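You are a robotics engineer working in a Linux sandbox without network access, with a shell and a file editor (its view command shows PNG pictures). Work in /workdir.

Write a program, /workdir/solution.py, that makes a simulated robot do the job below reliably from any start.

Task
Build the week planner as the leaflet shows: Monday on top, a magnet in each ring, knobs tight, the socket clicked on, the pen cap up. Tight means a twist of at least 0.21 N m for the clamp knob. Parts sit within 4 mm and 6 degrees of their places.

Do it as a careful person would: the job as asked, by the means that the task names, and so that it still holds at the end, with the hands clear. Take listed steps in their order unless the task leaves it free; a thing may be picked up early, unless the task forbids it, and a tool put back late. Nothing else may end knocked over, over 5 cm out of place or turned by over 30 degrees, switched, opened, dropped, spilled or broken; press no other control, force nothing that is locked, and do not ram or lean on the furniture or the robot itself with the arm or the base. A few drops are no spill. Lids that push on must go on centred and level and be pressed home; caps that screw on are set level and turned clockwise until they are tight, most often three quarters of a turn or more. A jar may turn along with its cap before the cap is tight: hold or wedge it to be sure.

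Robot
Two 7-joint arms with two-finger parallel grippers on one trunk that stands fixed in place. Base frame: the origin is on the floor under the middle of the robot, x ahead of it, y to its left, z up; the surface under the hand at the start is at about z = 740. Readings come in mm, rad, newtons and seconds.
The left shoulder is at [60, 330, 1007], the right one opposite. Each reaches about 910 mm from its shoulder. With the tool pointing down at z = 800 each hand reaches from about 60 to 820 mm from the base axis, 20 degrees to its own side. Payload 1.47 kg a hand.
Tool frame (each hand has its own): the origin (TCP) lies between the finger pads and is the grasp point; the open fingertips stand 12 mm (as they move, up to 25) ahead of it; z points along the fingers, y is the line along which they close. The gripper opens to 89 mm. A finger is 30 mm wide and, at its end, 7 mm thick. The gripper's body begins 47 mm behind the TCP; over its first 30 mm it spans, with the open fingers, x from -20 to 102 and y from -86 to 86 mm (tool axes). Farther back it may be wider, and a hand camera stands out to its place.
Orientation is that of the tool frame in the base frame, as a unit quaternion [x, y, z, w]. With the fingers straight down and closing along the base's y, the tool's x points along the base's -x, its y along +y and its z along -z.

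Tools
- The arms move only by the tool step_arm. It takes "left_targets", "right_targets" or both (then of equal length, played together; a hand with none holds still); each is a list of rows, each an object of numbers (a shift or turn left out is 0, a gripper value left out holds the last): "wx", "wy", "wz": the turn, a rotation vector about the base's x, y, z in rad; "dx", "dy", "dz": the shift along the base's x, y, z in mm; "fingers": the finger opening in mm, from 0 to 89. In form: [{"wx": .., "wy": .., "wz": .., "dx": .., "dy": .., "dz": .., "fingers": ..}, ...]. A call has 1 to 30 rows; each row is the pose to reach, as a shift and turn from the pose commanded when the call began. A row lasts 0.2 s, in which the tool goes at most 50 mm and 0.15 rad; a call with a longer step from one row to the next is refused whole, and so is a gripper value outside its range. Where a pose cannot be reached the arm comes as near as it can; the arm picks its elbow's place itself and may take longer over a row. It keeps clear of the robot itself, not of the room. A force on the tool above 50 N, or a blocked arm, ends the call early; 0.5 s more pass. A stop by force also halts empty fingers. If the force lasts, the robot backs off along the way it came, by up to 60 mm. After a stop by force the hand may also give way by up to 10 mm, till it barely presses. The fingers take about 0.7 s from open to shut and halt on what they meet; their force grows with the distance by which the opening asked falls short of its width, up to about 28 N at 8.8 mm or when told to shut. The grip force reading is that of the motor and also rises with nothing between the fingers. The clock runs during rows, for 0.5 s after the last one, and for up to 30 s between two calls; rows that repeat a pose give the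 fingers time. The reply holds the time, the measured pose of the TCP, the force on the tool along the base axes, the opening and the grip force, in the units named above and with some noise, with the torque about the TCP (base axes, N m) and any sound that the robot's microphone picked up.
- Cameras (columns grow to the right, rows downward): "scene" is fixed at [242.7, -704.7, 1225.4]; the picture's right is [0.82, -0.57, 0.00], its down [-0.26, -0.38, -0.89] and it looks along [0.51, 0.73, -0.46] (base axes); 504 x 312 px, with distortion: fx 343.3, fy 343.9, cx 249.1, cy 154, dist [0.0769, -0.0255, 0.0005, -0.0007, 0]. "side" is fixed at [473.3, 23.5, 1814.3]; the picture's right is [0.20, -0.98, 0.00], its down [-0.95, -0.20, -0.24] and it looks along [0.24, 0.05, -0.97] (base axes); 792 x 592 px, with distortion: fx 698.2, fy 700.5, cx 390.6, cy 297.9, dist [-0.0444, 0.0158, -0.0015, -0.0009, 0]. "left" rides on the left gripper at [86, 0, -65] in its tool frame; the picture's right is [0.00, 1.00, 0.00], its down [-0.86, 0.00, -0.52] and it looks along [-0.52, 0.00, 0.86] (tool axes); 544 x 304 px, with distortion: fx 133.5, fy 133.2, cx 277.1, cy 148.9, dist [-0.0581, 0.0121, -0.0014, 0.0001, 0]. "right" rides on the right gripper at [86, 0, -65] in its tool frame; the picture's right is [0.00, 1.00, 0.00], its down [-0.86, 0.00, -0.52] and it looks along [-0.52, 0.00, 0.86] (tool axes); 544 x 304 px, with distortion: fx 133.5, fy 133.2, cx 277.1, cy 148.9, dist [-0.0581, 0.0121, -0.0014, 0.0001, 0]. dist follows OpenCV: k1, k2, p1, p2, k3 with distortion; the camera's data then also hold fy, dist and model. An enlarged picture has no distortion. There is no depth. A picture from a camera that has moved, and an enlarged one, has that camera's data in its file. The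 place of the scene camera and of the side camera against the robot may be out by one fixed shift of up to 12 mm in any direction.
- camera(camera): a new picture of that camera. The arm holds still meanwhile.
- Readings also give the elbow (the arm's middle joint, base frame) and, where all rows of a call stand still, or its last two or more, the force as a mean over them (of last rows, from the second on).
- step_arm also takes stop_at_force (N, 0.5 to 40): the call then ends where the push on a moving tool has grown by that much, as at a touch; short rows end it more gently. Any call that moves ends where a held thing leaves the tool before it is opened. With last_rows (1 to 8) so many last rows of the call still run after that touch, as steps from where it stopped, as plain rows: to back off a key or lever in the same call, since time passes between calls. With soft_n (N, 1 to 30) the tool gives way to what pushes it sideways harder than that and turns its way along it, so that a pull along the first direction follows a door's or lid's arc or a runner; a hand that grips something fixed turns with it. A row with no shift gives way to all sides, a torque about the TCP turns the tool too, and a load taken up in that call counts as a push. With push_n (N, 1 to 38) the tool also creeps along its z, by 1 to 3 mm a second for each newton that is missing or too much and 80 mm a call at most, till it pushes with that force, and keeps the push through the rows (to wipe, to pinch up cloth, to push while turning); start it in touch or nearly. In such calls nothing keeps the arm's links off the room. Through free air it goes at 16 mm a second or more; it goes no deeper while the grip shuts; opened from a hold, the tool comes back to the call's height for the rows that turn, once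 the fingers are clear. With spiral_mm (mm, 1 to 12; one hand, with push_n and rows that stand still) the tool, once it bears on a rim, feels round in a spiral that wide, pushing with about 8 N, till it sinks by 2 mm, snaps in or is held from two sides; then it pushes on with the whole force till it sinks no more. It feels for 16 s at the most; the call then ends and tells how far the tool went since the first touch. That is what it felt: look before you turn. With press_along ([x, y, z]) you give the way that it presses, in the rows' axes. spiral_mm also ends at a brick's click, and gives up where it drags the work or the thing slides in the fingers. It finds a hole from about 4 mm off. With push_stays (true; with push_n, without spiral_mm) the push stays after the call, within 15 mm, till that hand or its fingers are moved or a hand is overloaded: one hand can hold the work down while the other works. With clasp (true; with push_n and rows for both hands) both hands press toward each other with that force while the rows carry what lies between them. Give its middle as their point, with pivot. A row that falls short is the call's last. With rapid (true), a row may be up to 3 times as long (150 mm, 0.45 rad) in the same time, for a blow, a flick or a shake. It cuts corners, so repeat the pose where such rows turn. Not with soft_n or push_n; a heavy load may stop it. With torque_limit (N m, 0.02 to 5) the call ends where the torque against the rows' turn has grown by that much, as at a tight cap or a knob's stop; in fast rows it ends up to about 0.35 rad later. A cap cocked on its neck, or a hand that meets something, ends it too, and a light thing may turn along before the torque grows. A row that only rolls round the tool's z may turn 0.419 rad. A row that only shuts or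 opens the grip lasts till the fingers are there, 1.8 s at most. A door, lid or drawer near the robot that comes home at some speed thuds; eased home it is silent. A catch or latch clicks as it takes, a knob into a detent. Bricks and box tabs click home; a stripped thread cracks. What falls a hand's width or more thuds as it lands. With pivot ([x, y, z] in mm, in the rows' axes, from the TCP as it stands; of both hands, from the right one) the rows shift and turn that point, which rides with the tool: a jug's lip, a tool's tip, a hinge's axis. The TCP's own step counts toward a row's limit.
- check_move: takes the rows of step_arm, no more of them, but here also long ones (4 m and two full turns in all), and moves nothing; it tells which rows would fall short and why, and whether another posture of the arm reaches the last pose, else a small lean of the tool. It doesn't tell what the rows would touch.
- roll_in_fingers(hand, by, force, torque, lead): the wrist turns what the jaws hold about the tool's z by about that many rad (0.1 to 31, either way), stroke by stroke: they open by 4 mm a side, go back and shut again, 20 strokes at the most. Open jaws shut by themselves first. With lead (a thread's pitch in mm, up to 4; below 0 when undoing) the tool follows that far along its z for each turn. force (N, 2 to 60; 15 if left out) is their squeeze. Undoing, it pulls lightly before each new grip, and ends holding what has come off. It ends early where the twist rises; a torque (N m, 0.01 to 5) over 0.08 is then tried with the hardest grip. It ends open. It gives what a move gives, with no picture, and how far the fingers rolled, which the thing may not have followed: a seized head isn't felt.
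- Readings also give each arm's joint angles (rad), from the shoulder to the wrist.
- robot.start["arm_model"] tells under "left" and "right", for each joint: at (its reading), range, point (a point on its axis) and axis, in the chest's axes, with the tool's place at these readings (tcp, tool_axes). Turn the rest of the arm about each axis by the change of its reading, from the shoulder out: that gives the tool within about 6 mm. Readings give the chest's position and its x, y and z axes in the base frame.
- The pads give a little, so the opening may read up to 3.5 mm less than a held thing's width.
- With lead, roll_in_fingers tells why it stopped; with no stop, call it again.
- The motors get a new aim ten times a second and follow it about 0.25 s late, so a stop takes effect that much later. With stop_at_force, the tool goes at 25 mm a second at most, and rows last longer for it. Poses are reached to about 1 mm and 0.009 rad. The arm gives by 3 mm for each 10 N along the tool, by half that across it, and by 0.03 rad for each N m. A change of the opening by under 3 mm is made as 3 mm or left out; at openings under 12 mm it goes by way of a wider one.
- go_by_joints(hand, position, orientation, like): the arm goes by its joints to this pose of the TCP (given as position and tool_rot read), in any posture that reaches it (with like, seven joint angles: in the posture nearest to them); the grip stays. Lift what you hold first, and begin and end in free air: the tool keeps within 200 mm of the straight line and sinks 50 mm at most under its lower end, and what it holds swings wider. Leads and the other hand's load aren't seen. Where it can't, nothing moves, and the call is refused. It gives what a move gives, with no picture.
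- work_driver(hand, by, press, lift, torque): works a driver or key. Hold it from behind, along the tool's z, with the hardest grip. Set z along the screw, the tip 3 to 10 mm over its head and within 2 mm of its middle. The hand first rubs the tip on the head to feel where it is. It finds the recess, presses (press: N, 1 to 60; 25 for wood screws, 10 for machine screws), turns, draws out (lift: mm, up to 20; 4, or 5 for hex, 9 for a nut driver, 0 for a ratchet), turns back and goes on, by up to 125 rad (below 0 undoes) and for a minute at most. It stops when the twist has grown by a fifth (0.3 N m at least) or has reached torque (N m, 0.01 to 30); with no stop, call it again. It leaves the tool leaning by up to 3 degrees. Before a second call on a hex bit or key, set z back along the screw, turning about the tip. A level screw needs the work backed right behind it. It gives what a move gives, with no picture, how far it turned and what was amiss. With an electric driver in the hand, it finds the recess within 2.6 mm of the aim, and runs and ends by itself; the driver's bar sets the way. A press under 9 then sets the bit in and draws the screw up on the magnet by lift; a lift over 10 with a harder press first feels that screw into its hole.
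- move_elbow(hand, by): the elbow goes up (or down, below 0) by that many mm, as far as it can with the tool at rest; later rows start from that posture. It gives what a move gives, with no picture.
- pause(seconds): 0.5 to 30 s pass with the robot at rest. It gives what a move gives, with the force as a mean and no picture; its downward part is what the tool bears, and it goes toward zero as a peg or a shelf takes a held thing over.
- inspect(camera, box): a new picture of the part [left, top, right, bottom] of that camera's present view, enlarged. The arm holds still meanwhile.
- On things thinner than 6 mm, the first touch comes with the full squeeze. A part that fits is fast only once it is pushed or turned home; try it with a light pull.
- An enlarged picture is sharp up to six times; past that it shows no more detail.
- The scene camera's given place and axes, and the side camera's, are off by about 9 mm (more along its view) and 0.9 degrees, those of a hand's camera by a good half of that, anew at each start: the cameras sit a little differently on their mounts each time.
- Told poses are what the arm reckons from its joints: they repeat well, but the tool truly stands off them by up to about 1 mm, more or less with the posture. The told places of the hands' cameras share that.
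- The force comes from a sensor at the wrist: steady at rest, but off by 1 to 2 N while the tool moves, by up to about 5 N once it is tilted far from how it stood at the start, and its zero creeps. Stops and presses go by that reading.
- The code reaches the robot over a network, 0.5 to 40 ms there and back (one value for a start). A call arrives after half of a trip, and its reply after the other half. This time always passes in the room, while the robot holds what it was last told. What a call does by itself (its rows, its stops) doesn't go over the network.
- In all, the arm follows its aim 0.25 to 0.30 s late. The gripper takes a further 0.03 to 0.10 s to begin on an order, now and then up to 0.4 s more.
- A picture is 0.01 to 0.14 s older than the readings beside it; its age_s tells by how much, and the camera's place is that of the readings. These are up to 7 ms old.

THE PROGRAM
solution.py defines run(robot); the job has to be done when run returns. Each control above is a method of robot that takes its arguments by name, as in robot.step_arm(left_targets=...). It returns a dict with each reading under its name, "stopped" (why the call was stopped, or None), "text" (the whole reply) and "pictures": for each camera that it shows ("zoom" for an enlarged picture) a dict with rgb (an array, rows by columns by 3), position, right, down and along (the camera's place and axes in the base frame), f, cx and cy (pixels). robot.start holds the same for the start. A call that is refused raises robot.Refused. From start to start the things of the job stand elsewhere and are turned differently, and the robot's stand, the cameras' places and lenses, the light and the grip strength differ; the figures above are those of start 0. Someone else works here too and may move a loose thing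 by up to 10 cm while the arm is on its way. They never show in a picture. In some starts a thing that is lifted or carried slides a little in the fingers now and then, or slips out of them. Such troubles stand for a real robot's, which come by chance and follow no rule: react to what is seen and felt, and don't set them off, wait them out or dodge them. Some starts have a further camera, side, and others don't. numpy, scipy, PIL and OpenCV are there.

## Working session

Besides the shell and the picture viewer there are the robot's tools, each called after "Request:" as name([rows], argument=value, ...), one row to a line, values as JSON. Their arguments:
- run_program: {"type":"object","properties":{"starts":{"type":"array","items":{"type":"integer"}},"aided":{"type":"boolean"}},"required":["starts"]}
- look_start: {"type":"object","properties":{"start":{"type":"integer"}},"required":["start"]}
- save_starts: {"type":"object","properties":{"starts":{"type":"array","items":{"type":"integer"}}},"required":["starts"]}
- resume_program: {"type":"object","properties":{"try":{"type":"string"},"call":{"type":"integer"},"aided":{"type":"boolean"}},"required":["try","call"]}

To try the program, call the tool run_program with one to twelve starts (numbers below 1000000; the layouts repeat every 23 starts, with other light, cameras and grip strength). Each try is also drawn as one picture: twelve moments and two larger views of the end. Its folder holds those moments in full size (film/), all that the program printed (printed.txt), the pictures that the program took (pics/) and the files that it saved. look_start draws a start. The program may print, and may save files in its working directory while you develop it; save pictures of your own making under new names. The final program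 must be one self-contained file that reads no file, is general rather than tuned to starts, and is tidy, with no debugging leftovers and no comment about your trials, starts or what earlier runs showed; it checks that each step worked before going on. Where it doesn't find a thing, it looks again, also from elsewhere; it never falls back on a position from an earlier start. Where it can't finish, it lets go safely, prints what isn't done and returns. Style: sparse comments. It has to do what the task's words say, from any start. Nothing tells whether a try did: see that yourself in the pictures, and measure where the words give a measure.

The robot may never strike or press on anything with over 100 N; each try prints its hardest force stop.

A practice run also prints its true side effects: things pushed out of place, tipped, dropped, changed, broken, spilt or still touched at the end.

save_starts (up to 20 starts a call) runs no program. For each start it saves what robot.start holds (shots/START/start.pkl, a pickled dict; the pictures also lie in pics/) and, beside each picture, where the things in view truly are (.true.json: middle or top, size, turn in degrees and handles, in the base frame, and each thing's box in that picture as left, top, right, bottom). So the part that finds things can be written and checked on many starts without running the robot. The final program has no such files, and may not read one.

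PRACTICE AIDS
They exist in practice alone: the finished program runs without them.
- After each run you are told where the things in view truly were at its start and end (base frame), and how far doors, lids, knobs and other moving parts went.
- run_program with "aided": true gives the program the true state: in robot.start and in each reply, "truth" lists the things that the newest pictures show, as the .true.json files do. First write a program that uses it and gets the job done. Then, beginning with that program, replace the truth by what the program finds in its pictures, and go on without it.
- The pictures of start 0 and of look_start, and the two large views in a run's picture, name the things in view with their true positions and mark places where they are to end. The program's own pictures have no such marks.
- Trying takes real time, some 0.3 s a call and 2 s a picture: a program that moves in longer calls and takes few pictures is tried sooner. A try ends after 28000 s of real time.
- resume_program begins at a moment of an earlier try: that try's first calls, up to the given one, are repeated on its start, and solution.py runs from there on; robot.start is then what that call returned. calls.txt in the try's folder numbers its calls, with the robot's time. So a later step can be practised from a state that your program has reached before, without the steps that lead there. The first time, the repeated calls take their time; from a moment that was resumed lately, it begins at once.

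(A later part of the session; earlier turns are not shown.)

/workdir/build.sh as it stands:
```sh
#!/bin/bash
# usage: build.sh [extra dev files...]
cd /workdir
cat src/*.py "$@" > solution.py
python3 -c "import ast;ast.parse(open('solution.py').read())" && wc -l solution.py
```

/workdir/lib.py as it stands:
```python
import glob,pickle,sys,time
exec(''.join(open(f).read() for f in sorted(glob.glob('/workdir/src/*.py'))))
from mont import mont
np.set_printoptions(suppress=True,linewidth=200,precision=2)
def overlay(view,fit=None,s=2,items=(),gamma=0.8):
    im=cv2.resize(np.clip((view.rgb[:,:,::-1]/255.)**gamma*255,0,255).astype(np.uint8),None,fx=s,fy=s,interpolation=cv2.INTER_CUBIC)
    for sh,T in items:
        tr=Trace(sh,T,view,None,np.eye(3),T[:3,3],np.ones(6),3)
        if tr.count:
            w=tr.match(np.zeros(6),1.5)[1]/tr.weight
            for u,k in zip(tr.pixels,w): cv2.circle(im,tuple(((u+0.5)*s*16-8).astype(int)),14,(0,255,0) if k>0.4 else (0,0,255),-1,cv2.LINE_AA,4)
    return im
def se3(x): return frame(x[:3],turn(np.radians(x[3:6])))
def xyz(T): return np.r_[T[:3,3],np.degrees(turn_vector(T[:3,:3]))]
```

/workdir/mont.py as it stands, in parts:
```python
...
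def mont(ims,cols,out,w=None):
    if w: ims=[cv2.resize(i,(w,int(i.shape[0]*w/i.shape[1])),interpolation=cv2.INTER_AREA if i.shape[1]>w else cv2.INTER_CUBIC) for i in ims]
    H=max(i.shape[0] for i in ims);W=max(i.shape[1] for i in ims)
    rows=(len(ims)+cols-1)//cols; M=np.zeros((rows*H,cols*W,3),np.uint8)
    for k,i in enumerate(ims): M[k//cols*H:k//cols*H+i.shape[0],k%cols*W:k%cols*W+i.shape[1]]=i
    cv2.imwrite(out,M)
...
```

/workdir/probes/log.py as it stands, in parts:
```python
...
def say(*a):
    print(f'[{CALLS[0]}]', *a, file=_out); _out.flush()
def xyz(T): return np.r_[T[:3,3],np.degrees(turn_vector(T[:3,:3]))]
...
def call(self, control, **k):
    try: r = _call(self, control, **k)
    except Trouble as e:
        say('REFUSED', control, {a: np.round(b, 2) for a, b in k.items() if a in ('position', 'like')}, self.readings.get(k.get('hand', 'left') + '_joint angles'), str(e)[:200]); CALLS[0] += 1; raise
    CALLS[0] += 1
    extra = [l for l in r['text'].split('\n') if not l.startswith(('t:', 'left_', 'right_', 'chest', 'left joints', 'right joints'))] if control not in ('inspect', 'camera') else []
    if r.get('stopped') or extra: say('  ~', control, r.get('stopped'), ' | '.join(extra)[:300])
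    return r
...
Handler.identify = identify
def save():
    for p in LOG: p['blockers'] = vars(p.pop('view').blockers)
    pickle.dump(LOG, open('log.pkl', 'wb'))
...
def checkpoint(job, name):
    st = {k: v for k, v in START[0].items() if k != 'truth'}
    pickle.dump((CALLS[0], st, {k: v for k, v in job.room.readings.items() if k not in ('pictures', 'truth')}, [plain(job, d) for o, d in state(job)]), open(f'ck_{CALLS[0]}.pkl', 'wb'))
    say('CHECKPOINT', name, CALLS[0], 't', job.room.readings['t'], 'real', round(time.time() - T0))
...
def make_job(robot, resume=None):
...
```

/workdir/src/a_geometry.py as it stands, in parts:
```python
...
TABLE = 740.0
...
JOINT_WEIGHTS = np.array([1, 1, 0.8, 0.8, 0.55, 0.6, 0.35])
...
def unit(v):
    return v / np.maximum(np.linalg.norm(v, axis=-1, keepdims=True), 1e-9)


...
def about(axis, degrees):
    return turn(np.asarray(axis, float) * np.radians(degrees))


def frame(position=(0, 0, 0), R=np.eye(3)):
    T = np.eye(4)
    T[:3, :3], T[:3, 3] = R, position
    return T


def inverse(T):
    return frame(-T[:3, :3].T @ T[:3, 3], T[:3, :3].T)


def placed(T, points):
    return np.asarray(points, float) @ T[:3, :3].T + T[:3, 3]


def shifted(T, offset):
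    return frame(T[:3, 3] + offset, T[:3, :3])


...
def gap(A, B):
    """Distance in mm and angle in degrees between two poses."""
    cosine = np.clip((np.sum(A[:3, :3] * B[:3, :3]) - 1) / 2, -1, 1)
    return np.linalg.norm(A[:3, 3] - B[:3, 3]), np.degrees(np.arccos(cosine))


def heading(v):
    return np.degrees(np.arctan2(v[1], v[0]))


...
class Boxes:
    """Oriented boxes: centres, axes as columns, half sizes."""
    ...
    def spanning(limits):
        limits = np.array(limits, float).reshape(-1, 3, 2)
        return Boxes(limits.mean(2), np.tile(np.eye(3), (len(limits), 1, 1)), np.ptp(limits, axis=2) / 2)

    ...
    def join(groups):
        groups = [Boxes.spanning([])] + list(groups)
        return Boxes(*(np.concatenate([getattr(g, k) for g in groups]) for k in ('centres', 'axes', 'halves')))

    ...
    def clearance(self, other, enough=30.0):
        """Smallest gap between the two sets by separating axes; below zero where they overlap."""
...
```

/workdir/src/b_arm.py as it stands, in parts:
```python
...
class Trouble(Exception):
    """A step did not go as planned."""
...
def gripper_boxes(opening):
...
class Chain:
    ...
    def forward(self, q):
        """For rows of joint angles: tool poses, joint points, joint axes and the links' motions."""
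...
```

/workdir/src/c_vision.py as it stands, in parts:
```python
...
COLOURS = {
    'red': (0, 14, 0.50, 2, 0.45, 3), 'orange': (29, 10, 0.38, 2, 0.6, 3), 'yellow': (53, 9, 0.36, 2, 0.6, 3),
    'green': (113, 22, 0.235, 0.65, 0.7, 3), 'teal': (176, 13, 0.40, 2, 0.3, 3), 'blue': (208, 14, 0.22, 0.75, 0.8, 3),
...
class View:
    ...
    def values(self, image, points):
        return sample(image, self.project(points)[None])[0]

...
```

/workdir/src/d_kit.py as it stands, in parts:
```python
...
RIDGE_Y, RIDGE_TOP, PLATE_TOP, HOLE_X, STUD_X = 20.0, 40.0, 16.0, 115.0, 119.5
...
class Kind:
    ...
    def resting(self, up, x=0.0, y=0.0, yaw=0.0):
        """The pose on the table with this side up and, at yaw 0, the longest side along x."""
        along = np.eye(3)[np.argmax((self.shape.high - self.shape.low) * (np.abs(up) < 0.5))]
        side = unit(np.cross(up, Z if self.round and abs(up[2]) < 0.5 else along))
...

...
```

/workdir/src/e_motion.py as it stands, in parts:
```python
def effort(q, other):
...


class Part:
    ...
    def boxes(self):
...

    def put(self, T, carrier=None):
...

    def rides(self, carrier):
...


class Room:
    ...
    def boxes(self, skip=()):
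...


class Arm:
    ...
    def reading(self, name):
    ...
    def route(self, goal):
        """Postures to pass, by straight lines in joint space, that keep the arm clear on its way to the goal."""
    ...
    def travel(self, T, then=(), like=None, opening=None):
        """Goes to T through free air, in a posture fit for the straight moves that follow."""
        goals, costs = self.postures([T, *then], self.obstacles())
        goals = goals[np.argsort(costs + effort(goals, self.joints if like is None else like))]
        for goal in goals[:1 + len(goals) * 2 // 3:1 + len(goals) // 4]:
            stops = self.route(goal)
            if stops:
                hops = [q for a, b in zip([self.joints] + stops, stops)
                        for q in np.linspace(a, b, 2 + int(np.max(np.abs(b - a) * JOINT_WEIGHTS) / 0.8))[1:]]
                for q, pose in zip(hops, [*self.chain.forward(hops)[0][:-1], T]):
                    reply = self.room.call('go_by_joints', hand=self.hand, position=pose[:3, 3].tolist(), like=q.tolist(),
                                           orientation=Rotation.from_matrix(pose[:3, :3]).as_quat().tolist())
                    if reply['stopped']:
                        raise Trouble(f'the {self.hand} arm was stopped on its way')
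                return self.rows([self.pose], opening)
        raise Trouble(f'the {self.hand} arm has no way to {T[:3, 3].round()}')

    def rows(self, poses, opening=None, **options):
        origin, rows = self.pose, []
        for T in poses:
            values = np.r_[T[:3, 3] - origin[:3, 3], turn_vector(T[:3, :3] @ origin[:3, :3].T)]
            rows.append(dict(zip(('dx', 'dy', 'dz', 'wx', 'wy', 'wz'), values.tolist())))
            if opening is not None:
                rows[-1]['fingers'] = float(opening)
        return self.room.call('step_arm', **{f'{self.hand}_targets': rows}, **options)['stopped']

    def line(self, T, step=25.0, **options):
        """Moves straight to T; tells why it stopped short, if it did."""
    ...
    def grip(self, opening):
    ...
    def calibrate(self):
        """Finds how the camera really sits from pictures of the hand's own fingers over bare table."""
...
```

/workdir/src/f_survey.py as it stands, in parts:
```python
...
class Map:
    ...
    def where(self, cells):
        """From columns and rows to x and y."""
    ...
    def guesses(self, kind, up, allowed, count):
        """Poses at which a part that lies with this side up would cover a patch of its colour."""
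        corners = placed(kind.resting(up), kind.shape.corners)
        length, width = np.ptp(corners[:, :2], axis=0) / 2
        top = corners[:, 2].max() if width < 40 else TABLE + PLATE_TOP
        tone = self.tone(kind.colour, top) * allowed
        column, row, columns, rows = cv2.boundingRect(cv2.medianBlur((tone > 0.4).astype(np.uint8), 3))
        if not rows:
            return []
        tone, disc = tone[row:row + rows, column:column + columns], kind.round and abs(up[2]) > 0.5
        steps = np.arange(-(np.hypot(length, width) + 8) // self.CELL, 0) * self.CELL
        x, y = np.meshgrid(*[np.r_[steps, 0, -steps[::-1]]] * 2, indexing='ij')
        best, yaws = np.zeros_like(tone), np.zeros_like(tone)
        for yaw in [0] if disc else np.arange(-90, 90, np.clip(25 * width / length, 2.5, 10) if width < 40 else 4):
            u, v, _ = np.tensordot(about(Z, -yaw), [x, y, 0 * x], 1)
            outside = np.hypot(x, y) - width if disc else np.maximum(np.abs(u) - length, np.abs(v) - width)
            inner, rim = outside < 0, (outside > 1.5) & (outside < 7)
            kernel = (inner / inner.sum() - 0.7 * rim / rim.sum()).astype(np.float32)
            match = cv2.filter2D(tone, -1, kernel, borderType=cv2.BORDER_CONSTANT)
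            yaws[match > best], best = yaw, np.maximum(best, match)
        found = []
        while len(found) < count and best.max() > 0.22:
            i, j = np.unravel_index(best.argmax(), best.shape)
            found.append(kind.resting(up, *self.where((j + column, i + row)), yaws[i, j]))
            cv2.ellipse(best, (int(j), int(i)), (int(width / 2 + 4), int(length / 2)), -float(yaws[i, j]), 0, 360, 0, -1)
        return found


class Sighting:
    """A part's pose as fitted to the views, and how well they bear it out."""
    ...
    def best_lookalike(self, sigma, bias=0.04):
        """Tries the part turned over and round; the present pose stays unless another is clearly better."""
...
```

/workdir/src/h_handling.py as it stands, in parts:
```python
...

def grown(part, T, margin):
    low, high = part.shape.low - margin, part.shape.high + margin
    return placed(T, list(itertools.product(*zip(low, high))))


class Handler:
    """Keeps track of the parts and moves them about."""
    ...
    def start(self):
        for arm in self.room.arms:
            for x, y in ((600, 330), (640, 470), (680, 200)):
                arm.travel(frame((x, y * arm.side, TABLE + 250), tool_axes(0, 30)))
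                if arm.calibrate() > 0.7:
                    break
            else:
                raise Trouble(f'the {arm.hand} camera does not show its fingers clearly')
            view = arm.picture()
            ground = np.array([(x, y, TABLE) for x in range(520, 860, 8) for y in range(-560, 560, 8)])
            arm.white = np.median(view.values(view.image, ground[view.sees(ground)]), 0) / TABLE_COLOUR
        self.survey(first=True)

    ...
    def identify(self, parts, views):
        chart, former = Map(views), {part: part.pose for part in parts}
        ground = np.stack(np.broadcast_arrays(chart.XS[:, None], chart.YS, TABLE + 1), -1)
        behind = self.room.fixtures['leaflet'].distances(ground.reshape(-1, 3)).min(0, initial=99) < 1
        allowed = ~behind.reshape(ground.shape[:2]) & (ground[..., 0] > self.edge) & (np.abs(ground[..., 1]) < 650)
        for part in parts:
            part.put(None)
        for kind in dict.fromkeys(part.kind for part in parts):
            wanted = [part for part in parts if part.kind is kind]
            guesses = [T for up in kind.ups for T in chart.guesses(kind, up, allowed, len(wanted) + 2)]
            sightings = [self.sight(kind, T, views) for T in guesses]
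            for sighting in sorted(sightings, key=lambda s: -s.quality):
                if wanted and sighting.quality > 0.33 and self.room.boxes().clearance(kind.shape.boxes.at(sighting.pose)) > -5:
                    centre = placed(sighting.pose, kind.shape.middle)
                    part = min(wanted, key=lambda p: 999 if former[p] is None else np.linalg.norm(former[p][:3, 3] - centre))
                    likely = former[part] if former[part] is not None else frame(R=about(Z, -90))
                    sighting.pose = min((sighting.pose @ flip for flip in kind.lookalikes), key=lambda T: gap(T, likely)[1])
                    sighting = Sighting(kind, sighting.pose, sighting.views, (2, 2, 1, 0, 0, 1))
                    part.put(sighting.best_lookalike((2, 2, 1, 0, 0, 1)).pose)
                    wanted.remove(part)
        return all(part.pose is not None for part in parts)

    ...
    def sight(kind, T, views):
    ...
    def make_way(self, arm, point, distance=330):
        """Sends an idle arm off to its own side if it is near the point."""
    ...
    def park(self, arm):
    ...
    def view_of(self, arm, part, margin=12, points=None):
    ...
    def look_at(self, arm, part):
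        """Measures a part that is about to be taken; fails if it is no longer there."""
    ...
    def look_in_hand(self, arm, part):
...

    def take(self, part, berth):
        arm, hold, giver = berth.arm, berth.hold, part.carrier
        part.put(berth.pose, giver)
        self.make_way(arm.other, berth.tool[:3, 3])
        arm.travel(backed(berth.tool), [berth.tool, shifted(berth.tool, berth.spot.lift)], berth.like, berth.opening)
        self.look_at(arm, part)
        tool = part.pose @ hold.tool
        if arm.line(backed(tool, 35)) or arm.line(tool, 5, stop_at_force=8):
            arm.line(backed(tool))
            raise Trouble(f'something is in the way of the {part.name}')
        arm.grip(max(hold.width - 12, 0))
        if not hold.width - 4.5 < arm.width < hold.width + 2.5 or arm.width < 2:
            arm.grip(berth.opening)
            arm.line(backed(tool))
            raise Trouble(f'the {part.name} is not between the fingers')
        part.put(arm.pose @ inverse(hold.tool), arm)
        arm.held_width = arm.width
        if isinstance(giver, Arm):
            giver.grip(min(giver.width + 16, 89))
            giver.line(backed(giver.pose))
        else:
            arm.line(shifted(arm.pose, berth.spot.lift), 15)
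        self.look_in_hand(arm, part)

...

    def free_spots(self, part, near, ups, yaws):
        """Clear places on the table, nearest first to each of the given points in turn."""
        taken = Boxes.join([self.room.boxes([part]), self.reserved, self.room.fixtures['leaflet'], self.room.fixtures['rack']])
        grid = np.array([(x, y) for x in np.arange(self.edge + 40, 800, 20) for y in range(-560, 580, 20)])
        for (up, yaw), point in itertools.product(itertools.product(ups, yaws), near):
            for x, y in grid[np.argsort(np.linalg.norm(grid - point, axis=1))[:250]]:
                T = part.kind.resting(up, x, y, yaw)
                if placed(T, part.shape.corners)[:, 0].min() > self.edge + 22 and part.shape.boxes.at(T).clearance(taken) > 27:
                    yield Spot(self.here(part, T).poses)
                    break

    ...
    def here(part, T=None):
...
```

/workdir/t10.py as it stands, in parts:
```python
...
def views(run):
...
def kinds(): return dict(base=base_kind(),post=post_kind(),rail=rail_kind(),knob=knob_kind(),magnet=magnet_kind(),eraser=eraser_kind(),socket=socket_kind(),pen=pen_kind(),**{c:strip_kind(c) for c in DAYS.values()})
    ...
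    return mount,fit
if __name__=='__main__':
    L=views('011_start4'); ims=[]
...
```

View /workdir/tmp/m.png

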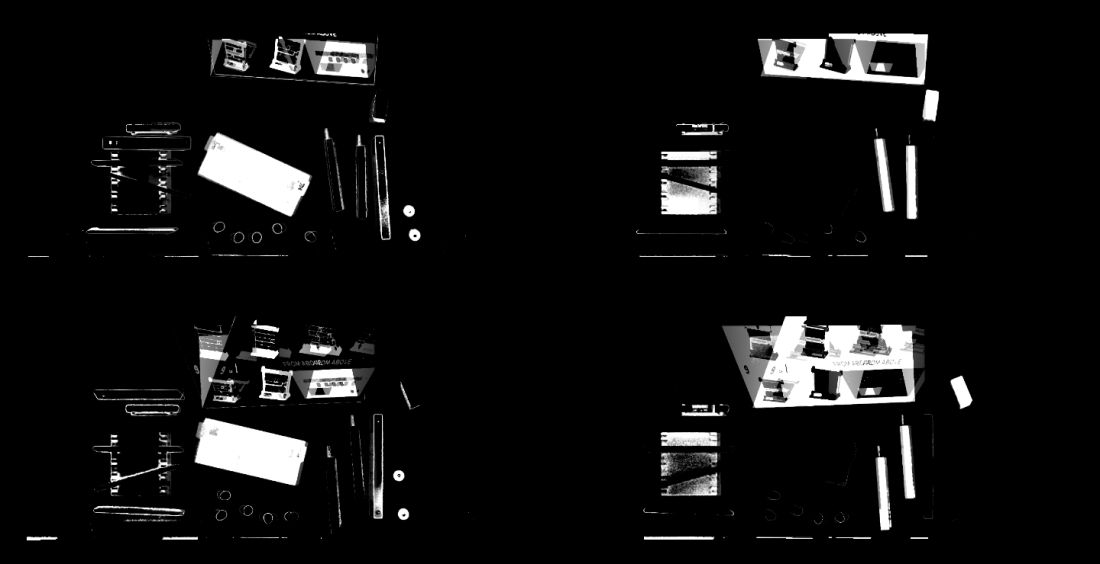

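```bash
cd /workdir && python3 - <<'EOF'
import re
def sub(f,a,b):
    s=open(f).read(); assert s.count(a)==1,(f,a,s.count(a)); open(f,'w').write(s.replace(a,b))
sub('src/f_survey.py','found.append(kind.resting(up, *self.where((j + column, i + row)), yaws[i, j]))','found.append((best[i, j], kind.resting(up, *self.where((j + column, i + row)), yaws[i, j])))')
sub('src/f_survey.py','"""Poses at which a part that lies with this side up would cover a patch of its colour."""','"""Poses, with their merits, at which a part with this side up would cover a patch of its colour."""')
s=open('src/h_handling.py').read()
a=s.index("            guesses = [T for up"); b=s.index("        return all(part.pose is not None")
s=s[:a]+'''            guesses = [guess for up in kind.ups for guess in chart.guesses(kind, up, allowed, len(wanted) + 2)]
            sightings = [(merit, self.sight(kind, T, views)) for merit, T in guesses]
            for merit, sighting in sorted(sightings, key=lambda s: -s[0] / 2 - s[1].quality):
                free = self.room.boxes().clearance(kind.shape.boxes.at(sighting.pose)) > -5
                if wanted and free and merit / 2 + sighting.quality > 0.53:
                    centre = placed(sighting.pose, kind.shape.middle)
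                    part = min(wanted, key=lambda p: 999 if former[p] is None else np.linalg.norm(former[p][:3, 3] - centre))
                    likely = former[part] if former[part] is not None else frame(R=about(Z, -90))
                    pose = min((sighting.pose @ flip for flip in kind.lookalikes), key=lambda T: gap(T, likely)[1])
                    sigma = (4, 4, 1.5, 0, 0, 2)
                    part.put(Sighting(kind, pose, sighting.views, sigma).best_lookalike(sigma).pose)
                    wanted.remove(part)
'''+s[b:]
s=s.replace("arm.calibrate() > 0.7","arm.calibrate() > 0.6")
open('src/h_handling.py','w').write(s)

s=open('src/e_motion.py').read()
a=s.index("        for goal in goals[:1 + len(goals) * 2"); b=s.index("    def rows(self")
s=s[:a]+'''        for goal in goals[:1 + len(goals) * 2 // 3:1 + len(goals) // 6]:
            stops = self.route(goal)
            if stops and self.hop(stops, T):
                return self.rows([self.pose], opening)
        raise Trouble(f'the {self.hand} arm has no way to {T[:3, 3].round()}')

    def hop(self, stops, T):
        """Runs through the postures in short hops; tells whether the robot took them all."""
        hops = [q for a, b in zip([self.joints] + stops, stops)
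                for q in np.linspace(a, b, 2 + int(np.max(np.abs(b - a) * JOINT_WEIGHTS) / 0.8))[1:]]
        for q, pose in zip(hops, [*self.chain.forward(hops)[0][:-1], T]):
            try:
                reply = self.room.call('go_by_joints', hand=self.hand, position=pose[:3, 3].tolist(), like=q.tolist(),
                                       orientation=Rotation.from_matrix(pose[:3, :3]).as_quat().tolist())
            except Trouble:
                return False
            if reply['stopped']:
                raise Trouble(f'the {self.hand} arm was stopped on its way')
        return True

'''+s[b:]
open('src/e_motion.py','w').write(s)
EOF
cat > src/g_plan.py <<'EOF'


# ---------------------------------------------------------------- planning how to hold things

HOVER = 60.0


def backed(tool, distance=HOVER):
    return shifted(tool, -distance * tool[:3, 2])


class Spot:
    """Where a part is met: the poses that serve equally, the straight way out and the holds that suit."""

    def __init__(self, poses, lift=45 * Z, suits=lambda hold: True):
        self.poses, self.lift, self.suits, self.known = poses, lift, suits, {}


class Berth:
    """One arm's way to take or leave a part at a spot with one hold."""

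    def __init__(self, arm, hold, spot, pose, opening, postures, costs):
        self.arm, self.hold, self.spot, self.pose, self.opening = arm, hold, spot, pose, opening
        self.postures, self.costs, self.cost = postures, costs, costs.min() + hold.cost / 2
        self.tool, self.like = pose @ hold.tool, postures[costs.argmin()]


class Leg:
    """A carry by one arm from one berth to another."""

    def __init__(self, take, leave):
        costs = (take.costs[:, None] + leave.costs + effort(take.postures[:, None], leave.postures)
                 + 0.5 * effort(take.postures, take.arm.joints)[:, None])
        self.take, self.leave, self.cost = take, leave, costs.min() + take.hold.cost
        self.like = take.postures[costs.min(1).argmin()]


def total_cost(legs):
    return sum(leg.cost for leg in legs)


class Planner:
    """Finds holds, and stops on the way, with which a part gets from where it is to where it belongs."""

    def __init__(self, room, part, ignore=()):
        self.room, self.part = room, part
        self.holds = sorted(part.kind.holds, key=lambda hold: hold.cost)
        skip = [other for other in room.parts if other is part or other.rides(part) or other in ignore]
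        self.obstacles = Boxes.join([*room.fixtures.values(), room.boxes(skip)])

    def opening(self, hold, tool, lift):
        """The widest opening with which the hand comes and goes untouched, and the room that it has."""
        shut = gripper_boxes(hold.width)
        if any(shut.at(shifted(tool, lift * s)).clearance(self.obstacles, 5) < 1 for s in (0, 0.3, 0.6, 1)):
            return None, 0
        for spare in (20, 13, 8):
            opening = min(hold.width + spare, 89)
            hand = gripper_boxes(opening)
            room = min(hand.at(backed(tool, s)).clearance(self.obstacles, 9) for s in (0, 12, 30, HOVER))
            if room > 1 + spare / 8:
                return opening, min(room, spare / 2)
        return None, 0

    def berth(self, arm, hold, spot):
        """The cheapest way for this arm to meet the part at the spot with this hold, if there is any."""
        if (arm, hold) not in spot.known:
            tools = [pose @ hold.tool for pose in spot.poses if spot.suits(hold)]
            stretch = [np.linalg.norm(backed(tool, 247)[:3, 3] - arm.chain.points[1]) for tool in tools]
            found, tried = [], 0
            for i in np.argsort(np.abs(np.array(stretch) - 470)):
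                tool = tools[i]
                if stretch[i] > 715 or tool[2, 2] > 0.3 or len(found) > 2 or tried > 5:
                    continue
                opening, room = self.opening(hold, tool, spot.lift)
                if opening is not None:
                    tried += 1
                    postures, costs = arm.postures([tool, shifted(tool, spot.lift), backed(tool)], self.obstacles, 10)
                    if len(costs):
                        found.append(Berth(arm, hold, spot, spot.poses[i], opening, postures, costs + 2 / (room + 1)))
            spot.known[arm, hold] = min(found, key=lambda berth: berth.cost, default=None)
        return spot.known[arm, hold]

    def berths(self, spot, limit=30):
        """For each arm, the berths at the spot with the best holds."""
        return [berth for arm in self.room.arms
                for berth in itertools.islice(filter(None, (self.berth(arm, h, spot) for h in self.holds)), limit)]

    def direct(self, start, end, choices=None, enough=6):
        """The cheapest single carry from start to end, as a list of one leg or none."""
        found = []
        first, second = (start, end) if len(start.poses) < len(end.poses) else (end, start)
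        for hold, arm in choices or itertools.product(self.holds, self.room.arms):
            if len(found) >= enough and hold.cost > found[-1].take.hold.cost + 0.01 or len(found) >= 3 * enough:
                break
            if end.suits(hold) and self.berth(arm, hold, first) and self.berth(arm, hold, second):
                found.append(Leg(self.berth(arm, hold, start), self.berth(arm, hold, end)))
        return sorted(found, key=lambda leg: leg.cost)[:1]

    def relay(self, start, stops, end):
        """Two carries, with a new hold taken at one of the stops."""
        choices = [[(b.hold, b.arm) for b in sorted(self.berths(spot), key=lambda b: b.hold.cost)] for spot in (start, end)]
        found = []
        for stop in stops if all(choices) else ():
            legs = self.direct(start, stop, choices[0], 3)
            legs += self.direct(stop, end, choices[1], 3) if legs else []
            found += [legs] * (len(legs) == 2)
            if len(found) >= 4:
                break
        return min(found, key=total_cost, default=[])

    def handover(self, start, end):
        """Two carries, with the part passed from hand to hand."""
        pairs = [(a, b) for a in self.berths(start) for b in self.berths(end) if a.arm is not b.arm]
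        found = []
        for a, b in sorted(pairs, key=lambda pair: pair[0].cost + pair[1].cost):
            tools = [a.hold.tool, b.hold.tool]
            hands = [Boxes.join(gripper_boxes(c.hold.width + 20).at(backed(c.hold.tool, s)) for s in (0, HOVER)) for c in (a, b)]
            span = backed(tools[0], 200)[:3, 3] - backed(tools[1], 200)[:3, 3]
            if np.linalg.norm(span) < 220 or hands[0].clearance(hands[1]) < 16:
                continue
            middle = (tools[0][:3, 3] + tools[1][:3, 3]) / 2
            for ahead, at in (((0.5, 0, -1), (590, 0, TABLE + 170)), ((1, 0, -0.5), (590, 0, TABLE + 200)),
                              ((0.5, 0, -1), (520, 0, TABLE + 290)), ((1, 0, -0.5), (580, 0, TABLE + 340))):
                R = Rotation.align_vectors([a.arm.side * Y, unit(np.array(ahead, float))],
                                           [unit(span), tools[0][:3, 2] + tools[1][:3, 2]])[0].as_matrix()
                spot = Spot([frame(at - R @ middle, R)], 0 * Z)
                if self.part.shape.boxes.at(spot.poses[0]).clearance(self.obstacles) > 25:
                    give, take = self.berth(a.arm, a.hold, spot), self.berth(b.arm, b.hold, spot)
                    if give and take:
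                        found.append([Leg(a, give), Leg(take, b)])
                        break
            if len(found) >= 6:
                break
        return min(found, key=total_cost, default=[])
EOF
python3 - <<'EOF'
s=open('/workdir/src/h_handling.py').read()
a=s.index("    def take(self, part, berth):"); b=s.index("    def free_spots")
s=s[:a]+'''    def take(self, part, leg):
        berth, giver = leg.take, part.carrier
        arm, hold = berth.arm, berth.hold
        if not isinstance(giver, Arm):
            part.put(berth.pose, giver)
            self.make_way(arm.other, berth.tool[:3, 3])
        tool = part.pose @ hold.tool
        arm.travel(backed(tool), [tool, shifted(tool, berth.spot.lift)], leg.like, berth.opening)
        self.look_at(arm, part)
        tool = part.pose @ hold.tool
        if arm.line(backed(tool, 35)) or arm.line(tool, 5, stop_at_force=8):
            arm.line(backed(tool))
            raise Trouble(f'something is in the way of the {part.name}')
        arm.grip(max(hold.width - 12, 0))
        if not max(hold.width - 4.5, 2) < arm.width < hold.width + 2.5:
            arm.grip(berth.opening)
            arm.line(backed(tool))
            raise Trouble(f'the {part.name} is not between the fingers')
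        part.put(arm.pose @ inverse(hold.tool), arm)
        if isinstance(giver, Arm):
            giver.grip(min(giver.width + 16, 89))
            giver.line(backed(giver.pose))
            self.park(giver)
        else:
            arm.line(shifted(arm.pose, berth.spot.lift), 15)
        self.look_in_hand(arm, part)

    def carry(self, part, berth):
        """Brings the held part to where its straight way into the spot begins."""
        arm = berth.arm
        tool = berth.pose @ inverse(part.offset)
        self.make_way(arm.other, tool[:3, 3])
        arm.travel(shifted(tool, berth.spot.lift), [tool, backed(tool)])
        self.look_in_hand(arm, part)

    def bring(self, part, goal):
        """Carries the part to just before the goal, changing the hold on the way if need be."""
        for _ in range(4):
            planner, start = Planner(self.room, part), self.here(part)
            legs = planner.direct(start, goal)
            if not legs and np.max(part.shape.high - part.shape.low) > 120:
                legs = planner.handover(start, goal)
            if legs:
                for leg in legs:
                    self.take(part, leg)
                    self.carry(part, leg.leave)
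                return legs[-1].leave
            if not planner.berths(start, 1):
                self.clear_round(part)
                continue
            stops = self.free_spots(part, RELAY_POINTS, part.kind.ups, (0, 90, 180, 270)[:1 if part.kind.round else 4])
            legs = planner.relay(start, stops, goal)
            if not legs:
                break
            self.take(part, legs[0])
            self.carry(part, legs[0].leave)
            self.set_down(part, legs[0].leave)
        raise Trouble(f'there is no way to bring the {part.name} to its place')

    def clear_round(self, part):
        """Moves aside the neighbour that keeps the fingers off the part."""
        loose = [other for other in self.room.parts[1:] if other.carrier is None and other.pose is not None]
        for other in sorted(loose, key=lambda p: p.boxes.clearance(part.boxes, 99))[:4]:
            if other is not part and Planner(self.room, part, [other]).berths(self.here(part), 1):
                return self.move_aside(other, part.boxes)
        raise Trouble(f'the {part.name} is out of reach')

    def move_aside(self, part, away_from=None):
        planner, start = Planner(self.room, part), self.here(part)
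        up = max(part.kind.ups, key=lambda v: abs(v @ part.pose[2, :3]))
        up = up * np.sign(up @ part.pose[2, :3])
        yaw = heading(part.pose[:3, :3] @ part.kind.resting(up)[0, :3])
        near = [np.clip(part.centre[:2], (0, -450), (620, 450)), *RELAY_POINTS]
        for spot in self.free_spots(part, near, [up], [yaw], away_from):
            for leg in planner.direct(start, spot):
                self.take(part, leg)
                self.carry(part, leg.leave)
                return self.set_down(part, leg.leave)
        raise Trouble(f'the {part.name} cannot be moved aside')

    def let_go(self, arm, part, opening, carrier=None):
        part.put(part.pose, carrier)
        arm.grip(opening)
        arm.line(backed(arm.pose), 20)

    def set_down(self, part, berth):
        arm = berth.arm
        tool = berth.pose @ inverse(part.offset)
        arm.line(shifted(tool, 5 * Z), 15)
        arm.line(shifted(tool, -1.5 * Z), 1, stop_at_force=6)
        self.let_go(arm, part, berth.opening)
        part.put(berth.pose)
        self.look_at(arm, part)

'''+s[b:]
s=s.replace("def free_spots(self, part, near, ups, yaws):","def free_spots(self, part, near, ups, yaws, away_from=None):")
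s=s.replace("self.room.fixtures['leaflet'], self.room.fixtures['rack']])\n        grid","self.room.fixtures['leaflet'],\n                            self.room.fixtures['rack'], away_from or self.reserved])\n        grid")
s=s.replace("\n\ndef grown(","RELAY_POINTS = ((540, 0), (540, -200), (540, 200), (620, -480), (620, 520))\n\n\ndef grown(",1)
open('/workdir/src/h_handling.py','w').write(s)
EOF
cat >> src/i_job.py <<'EOF'

    def place_base(self):
        """Draws the base near and squares it, so that both hands reach all of the finished planner."""
        base = self.base
        small = [*self.magnets, *self.knobs, self.socket, self.eraser]
        fixed = Boxes.join([self.room.boxes([base, *small]), self.room.fixtures['rack'], self.room.fixtures['leaflet']])
        zone = Boxes.spanning([(-140, 140), (-66, 60), (0, 40)])

        def in_the_way(T):
            return [part for part in small if part.pose is not None and zone.at(T).clearance(part.boxes) < 10]

        def cost(T):
            squeeze = 30 - base.shape.boxes.at(T).clearance(fixed)
            return len(in_the_way(T)) + (T[0, 3] - 600) / 30 + abs(T[1, 3]) / 80 + (squeeze / 12) ** 2

        goal = min((frame((x, y, TABLE), about(Z, -90)) for x in range(600, 651, 10) for y in range(-20, 130, 8)), key=cost)
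        self.reserved = Boxes.spanning([(-150, 150), (-75, 200), (0, 40)]).at(goal)
        for part in in_the_way(goal):
            self.move_aside(part)
        self.set_down(base, self.bring(base, Spot([goal], 35 * Z)))
EOF
cat > probes/p12.py <<'EOF'
def main(robot):
    job = make_job(robot); job.start(); checkpoint(job, 'survey')
    job.place_base(); checkpoint(job, 'base'); say(xyz(job.base.pose))
EOF
python3 - <<'EOF'
s=open('/workdir/probes/log.py').read()
s=s.replace("if not l.startswith(('t:', 'left_', 'right_', 'chest', 'left joints', 'right joints'))]","if not l.startswith(('t:', 'left_', 'right_', 'chest', 'left joints', 'right joints')) and 'joints allow' not in l]")
s=s.replace("def save():",'''def traced(cls, name, show):
    f = getattr(cls, name)
    def g(self, *a, **k):
        t0 = time.time(); r = f(self, *a, **k); say(name, show(self, r, *a), '%.1fs' % (time.time() - t0)); return r
    setattr(cls, name, g)
def pose_words(T):
    z = T[:3, 2]; return f'{T[:3,3].round().astype(int)} z{z.round(2)} x{T[:3,0].round(1)}'
def leg_words(legs): return ' + '.join(f'{l.take.arm.hand} c{l.cost:.1f} h{l.take.hold.tool[:3,3].round()} o{l.take.opening} {pose_words(l.take.tool)} -> {pose_words(l.leave.tool)}' for l in legs) or 'NONE'
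traced(Planner, 'relay', lambda s, r, *a: s.part.name + ' ' + leg_words(r)); traced(Planner, 'handover', lambda s, r, *a: s.part.name + ' ' + leg_words(r))
_take = Handler.take
def take(self, part, leg):
    say('TAKE', part.name, leg_words([leg])); _take(self, part, leg); say('  held', leg.take.arm.width, leg.take.arm.reading('wrist_force'))
Handler.take = take
_trouble = Trouble.__init__
def trouble(self, *a): _trouble(self, *a); say('TROUBLE', str(self)[:150])
Trouble.__init__ = trouble
def save():''')
open('/workdir/probes/log.py','w').write(s)
EOF
./build.sh probes/log.py probes/p12.py
```

```text
1545 solution.py
```

Request:
run_program(starts=[0])

```text
start 0: the program ran to its end; ended at 119 s after 104 calls; force stops 0; side effects: none; picture: runs/012_start0/film.png
truly, at the start (base frame, mm): planner base middle [698.0, 77.0, 760.0], turned -81.0 degrees; grooved post middle [729.0, -130.0, 751.0], turned -76.0 degrees; grooved post middle [659.0, -221.0, 751.0], turned -94.0 degrees; head rail middle [656.0, -276.0, 750.0], turned -3.0 degrees; day strip middle [716.0, 355.0, 759.0], turned -90.0 degrees; pin magnet middle [548.0, 205.0, 751.0], turned -91.0 degrees; day strip middle [537.0, 368.0, 755.0], turned -92.0 degrees; pin magnet middle [584.0, 122.0, 751.0], turned -78.0 degrees; day strip middle [758.0, 366.0, 759.0], turned -84.0 degrees; pin magnet middle [530.0, 45.0, 751.0], turned -82.0 degrees; day strip middle [609.0, 347.0, 759.0], turned -74.0 degrees; pin magnet middle [587.0, 61.0, 751.0], turned -53.0 degrees; day strip middle [665.0, 370.0, 759.0], turned -90.0 degrees; pin magnet middle [557.0, -29.0, 751.0], turned -122.0 degrees; planner pen middle [825.0, 320.0, 751.0], turned -180.0 degrees; mini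 eraser middle [911.0, -341.0, 753.0], turned -33.0 degrees
truly, at the end (base frame, mm): planner base middle [620.0, 36.0, 760.0], turned -90.0 degrees; grooved post middle [729.0, -130.0, 751.0], turned -76.0 degrees; grooved post middle [659.0, -221.0, 751.0], turned -94.0 degrees; head rail middle [656.0, -276.0, 750.0], turned -3.0 degrees; day strip middle [716.0, 355.0, 759.0], turned -90.0 degrees; pin magnet middle [548.0, 205.0, 751.0], turned -91.0 degrees; day strip middle [537.0, 368.0, 755.0], turned -92.0 degrees; pin magnet middle [522.0, -420.0, 752.0], turned -18.0 degrees; day strip middle [758.0, 366.0, 759.0], turned -84.0 degrees; pin magnet middle [530.0, 45.0, 751.0], turned -82.0 degrees; day strip middle [609.0, 347.0, 759.0], turned -74.0 degrees; pin magnet middle [542.0, -159.0, 752.0], turned -22.0 degrees; day strip middle [665.0, 370.0, 759.0], turned -90.0 degrees; pin magnet middle [703.0, -340.0, 752.0], turned -123.0 degrees; planner pen middle [825.0, 320.0, 751.0], turned -180.0 degrees; mini eraser middle [911.0, -341.0, 753.0], turned -33.0 degrees
```

```bash
cd /workdir && cut -c1-260 runs/012_start0/dev.txt
```

```text
[32] identify [8, 9, 10, 11, 12, 13] 8.1 base [698  78 761]; head rail [ 657 -276  749]; post [ 659 -220  751]; post [ 729 -129  750]; Friday strip [716 356 756]; Thursday strip [536 369 756]; Wednesday strip [758 366 756]; Tuesday strip [609 346 761]; Monday 
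[32] CHECKPOINT survey 32 t 26.1 real 25
[32] TAKE magnet right c2.9 h[ 0.  0. 33.] o36 [587  62 774] z[ 0.  0. -1.] x[0.9 0.5 0. ] -> [ 542 -160  773] z[ 0.  0. -1.] x[0.5 0.9 0. ]
[35]   see magnet [14] q 0.55 n 158 mm 0.30 d [ 0.23 -0.78 -0.15] [-0.02  0.1  -0.28]
[40]   see magnet [15] q 0.11 n 102 mm 0.30 d [-0.05 -0.04 -0.45] [ 0.08 -0.12 -0.  ]
[40]   held 15.2 [-0.1 -0.1  0.1]
[45]   see magnet [16] q 0.07 n 102 mm 0.30 d [-0.   -0.03 -0.41] [ 0.03 -0.01 -0.  ]
[50]   see magnet [17] q 0.57 n 158 mm 0.30 d [0.16 0.47 0.65] [-0.01  0.1  -0.21]
[50] TAKE magnet right c2.6 h[ 0.  0. 33.] o36 [557 -27 774] z[ 0. -0. -1.] x[ 1. -0.  0.] -> [ 702 -340  773] z[ 0.  0. -1.] x[ 1. -0.  0.]
[53]   see magnet [18] q 0.58 n 159 mm 0.30 d [-0.71 -1.42  0.16] [ 0.13  0.12 -0.12]
[58]   see magnet [19] q 0.19 n 102 mm 0.30 d [0.22 0.   1.08] [0.01 0.17 0.  ]
[58]   held 15.2 [-0.1 -0.2  0.3]
[61]   see magnet [20] q 0.21 n 102 mm 0.30 d [0.04 0.   0.87] [ 0.02 -0.13 -0.  ]
[66]   see magnet [21] q 0.59 n 159 mm 0.30 d [1.11 0.42 0.98] [ 0.11  0.11 -0.4 ]
[66] TAKE magnet right c3.3 h[-3.  0. 33.] o36 [581 121 774] z[ 0.22  0.13 -0.97] x[0.8 0.5 0.3] -> [ 522 -423  773] z[ 0.    0.26 -0.97] x[0.  1.  0.3]
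[69]   see magnet [22] q 0.58 n 141 mm 0.30 d [ 0.34 -1.06 -0.02] [-0.03  0.01 -0.18]
[74]   see magnet [23] q 0.15 n 96 mm 0.30 d [ 0.3   0.16 -0.11] [-0.07  0.14 -0.  ]
[74]   held 15.2 [-0.2  0.   0.1]
[80]   see magnet [24] q 0.23 n 96 mm 0.30 d [ 0.03  0.32 -0.15] [-0.27 -0.02 -0.  ]
[85]   see magnet [25] q 0.61 n 140 mm 0.30 d [0.2  0.42 0.25] [0.05 0.06 0.01]
[85] TAKE base left c3.4 h[-4. 20. 44.] o58 [717  85 785] z[ 0.04 -0.26 -0.97] x[ 0.1 -1.   0.3] -> [640  40 784] z[ 0.   -0.26 -0.97] x[ 0.  -1.   0.3]
[91]   see base [26] q 0.59 n 461 mm 0.30 d [ 0.43 -0.79 -0.51] [-0.19 -0.01  0.03]
[96]   see base [27] q 0.61 n 254 mm 0.30 d [ 0.2  -0.32 -0.09] [ 0.29 -0.18 -0.07]
[96]   held 38.0 [ 0.1 -0.1 -7.1]
[99]   see base [28] q 0.57 n 255 mm 0.30 d [-0.03 -0.02  0.01] [-0.01 -0.03  0.01]
[104]   see base [29] q 0.62 n 463 mm 0.30 d [-0.3   0.56  0.12] [0.02 0.03 0.18]
[104] CHECKPOINT base 104 t 118.8 real 90
[104] [619.69  36.56 740.12  -0.     0.04 -89.82]
```

```bash
cd /workdir && cat > show.py <<'EOF'
from t10 import *
import os
def show(run,cols,w,idx,plain=False):
    V=views(run); K=kinds(); K['rail']=K['rail']; ims=[]
    for i in idx:
        v=V[i]; last={}
        for name,g,T,s,a in v.p['fits']: last[name]=T
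        im=overlay(v,items=[] if plain else [(K[n].shape,T) for n,T in last.items() if n in K],s=2)
        cv2.putText(im,str(i),(5,40),0,1.4,(0,255,255),3); ims.append(im)
    mont(ims,cols,'/workdir/tmp/m.png',w)
if __name__=='__main__':
    show(sys.argv[1],int(sys.argv[2]),int(sys.argv[3]),[int(a) for a in sys.argv[4:] if a!='p'],'p' in sys.argv)
EOF
python3 show.py 012_start0 3 520 14 15 17 26 27 29
```

```text
(no output)
```

View /workdir/tmp/m.png

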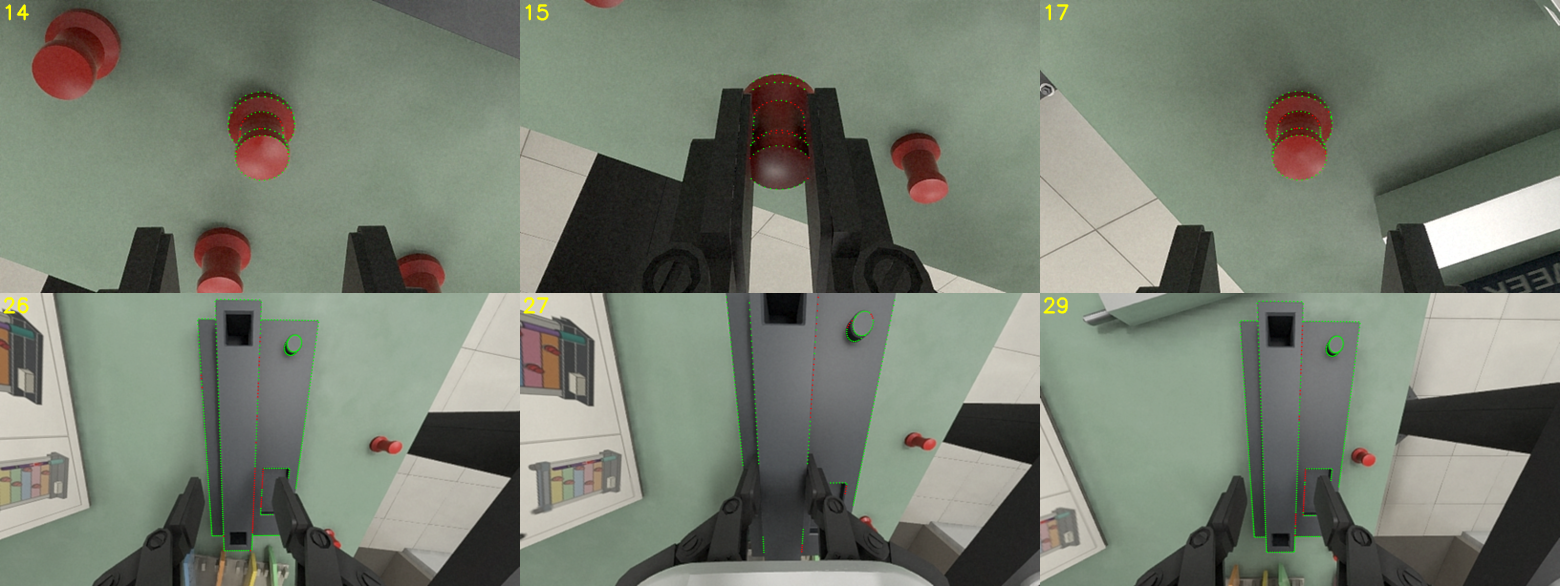

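```bash
cd /workdir && sed -i "s/'red': (0, 14, 0.50, 2, 0.45, 3)/'red': (0, 14, 0.45, 2, 0.12, 3)/" src/c_vision.py && cat > probes/p13.py <<'EOF'
def feel(arm, T, n, **k):
    s = arm.line(T, 1, **k); say('   feel', s, arm.pose[:3,3], arm.reading('wrist_force'), arm.reading('ft_torque')); return s
def main(robot):
    job = make_job(robot, ('012_start0', 104)); base = job.base
    posts = sorted(job.posts, key=lambda p: -p.centre[1])
    for post, side in zip(posts, (1, -1)):
        seat = frame((side * HOLE_X, RIDGE_Y, 4), about(Z, 90 + 90 * side))
        berth = job.bring(post, Spot([base.pose @ seat], 50 * Z)); arm = berth.arm
        checkpoint(job, 'hover')
        tool = base.pose @ seat @ inverse(post.offset)
        arm.line(shifted(tool, 42 * Z), 3); say('err', xyz(inverse(base.pose @ seat) @ post.pose), arm.reading('wrist_force'))
        for h in (34, 28, 20, 10, -3):
            s = feel(arm, shifted(tool, h * Z), 1, stop_at_force=8); say('err', xyz(inverse(base.pose @ seat) @ post.pose))
            if s: break
        job.let_go(arm, post, berth.opening, base)
        v = job.view_of(arm, post); Sighting(post.kind, post.pose, [v], (2, 2, 2, 1, 1, 1))
        v = job.view_of(arm, base); Sighting(base.kind, base.pose, [v], (2, 2, 0.5, 0, 0, 1))
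        checkpoint(job, 'post')
EOF
./build.sh probes/log.py probes/p13.py
```

```text
1560 solution.py
```

Request:
resume_program(try="012_start0", call=104)

```text
start 0: the program ran to its end; ended at 134 s after 9 calls; force stops 0; side effects: none; picture: runs/013_start0/film.png
truly, at the start (base frame, mm): planner base middle [698.0, 77.0, 760.0], turned -81.0 degrees; grooved post middle [729.0, -130.0, 751.0], turned -76.0 degrees; grooved post middle [659.0, -221.0, 751.0], turned -94.0 degrees; head rail middle [656.0, -276.0, 750.0], turned -3.0 degrees; day strip middle [716.0, 355.0, 759.0], turned -90.0 degrees; pin magnet middle [548.0, 205.0, 751.0], turned -91.0 degrees; day strip middle [537.0, 368.0, 755.0], turned -92.0 degrees; pin magnet middle [584.0, 122.0, 751.0], turned -78.0 degrees; day strip middle [758.0, 366.0, 759.0], turned -84.0 degrees; pin magnet middle [530.0, 45.0, 751.0], turned -82.0 degrees; day strip middle [609.0, 347.0, 759.0], turned -74.0 degrees; pin magnet middle [587.0, 61.0, 751.0], turned -53.0 degrees; day strip middle [665.0, 370.0, 759.0], turned -90.0 degrees; pin magnet middle [557.0, -29.0, 751.0], turned -122.0 degrees; planner pen middle [825.0, 320.0, 751.0], turned -180.0 degrees; mini eraser middle [911.0, -341.0, 753.0], turned -33.0 degrees
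truly, at the end (base frame, mm): planner base middle [620.0, 36.0, 760.0], turned -90.0 degrees; grooved post middle [781.0, -162.0, 751.0], turned -76.0 degrees; grooved post middle [659.0, -221.0, 751.0], turned -94.0 degrees; head rail middle [656.0, -276.0, 750.0], turned -3.0 degrees; day strip middle [716.0, 355.0, 759.0], turned -90.0 degrees; pin magnet middle [548.0, 205.0, 751.0], turned -91.0 degrees; day strip middle [537.0, 368.0, 755.0], turned -92.0 degrees; pin magnet middle [522.0, -420.0, 752.0], turned -18.0 degrees; day strip middle [758.0, 366.0, 759.0], turned -84.0 degrees; pin magnet middle [530.0, 45.0, 751.0], turned -82.0 degrees; day strip middle [609.0, 347.0, 759.0], turned -74.0 degrees; pin magnet middle [542.0, -159.0, 752.0], turned -22.0 degrees; day strip middle [665.0, 370.0, 759.0], turned -90.0 degrees; pin magnet middle [703.0, -340.0, 752.0], turned -123.0 degrees; planner pen middle [825.0, 320.0, 751.0], turned -180.0 degrees; mini eraser middle [911.0, -341.0, 753.0], turned -33.0 degrees
e 1550, in main
    berth = job.bring(post, Spot([base.pose @ seat], 50 * Z)); arm = berth.arm
  File "solution.py", line 1333, in bring
    self.take(part, leg)
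    ~~~~~~~~~^^^^^^^^^^^
  File "solution.py", line 1496, in take
    say('TAKE', part.name, leg_words([leg])); _take(self, part, leg); say('  held', leg.take.arm.width, leg.take.arm.reading('wrist_force'))
                                              ~~~~~^^^^^^^^^^^^^^^^^
  File "solution.py", line 1301, in take
    raise Trouble(f'something is in the way of the {part.name}')
<run_path>.Trouble: something is in the way of the post
```

```bash
cd /workdir && cut -c1-330 runs/013_start0/dev.txt | grep -v '^  \(File\|  \)' ; python3 show.py 013_start0 1 700 0
```

```text
[104] TAKE post right c3.4 h[-17.   0. 135.] o42 [ 705 -135  768] z[ 0.  0. -1.] x[1.  0.2 0. ] -> [640 -96 879] z[-0.  1.  0.] x[-0.  0. -1.]
[110]   see post [0] q 0.73 n 182 mm 0.00 d [-4.   -1.68  0.54] [-0.    0.01 -0.05]
[112]   ~ step_arm stopped in row 8 (right hand): the force on the tool changed by as much as was asked; the commanded pose now lies on the row's line, as far along as the tool got stopped in row 8 (right hand): the force on the tool changed by as much as was asked; the commanded pose now lies on the row's line, as far along as 
[113] TROUBLE something is in the way of the post
[113] Traceback (most recent call last):
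<run_path>.Trouble: something is in the way of the post
```

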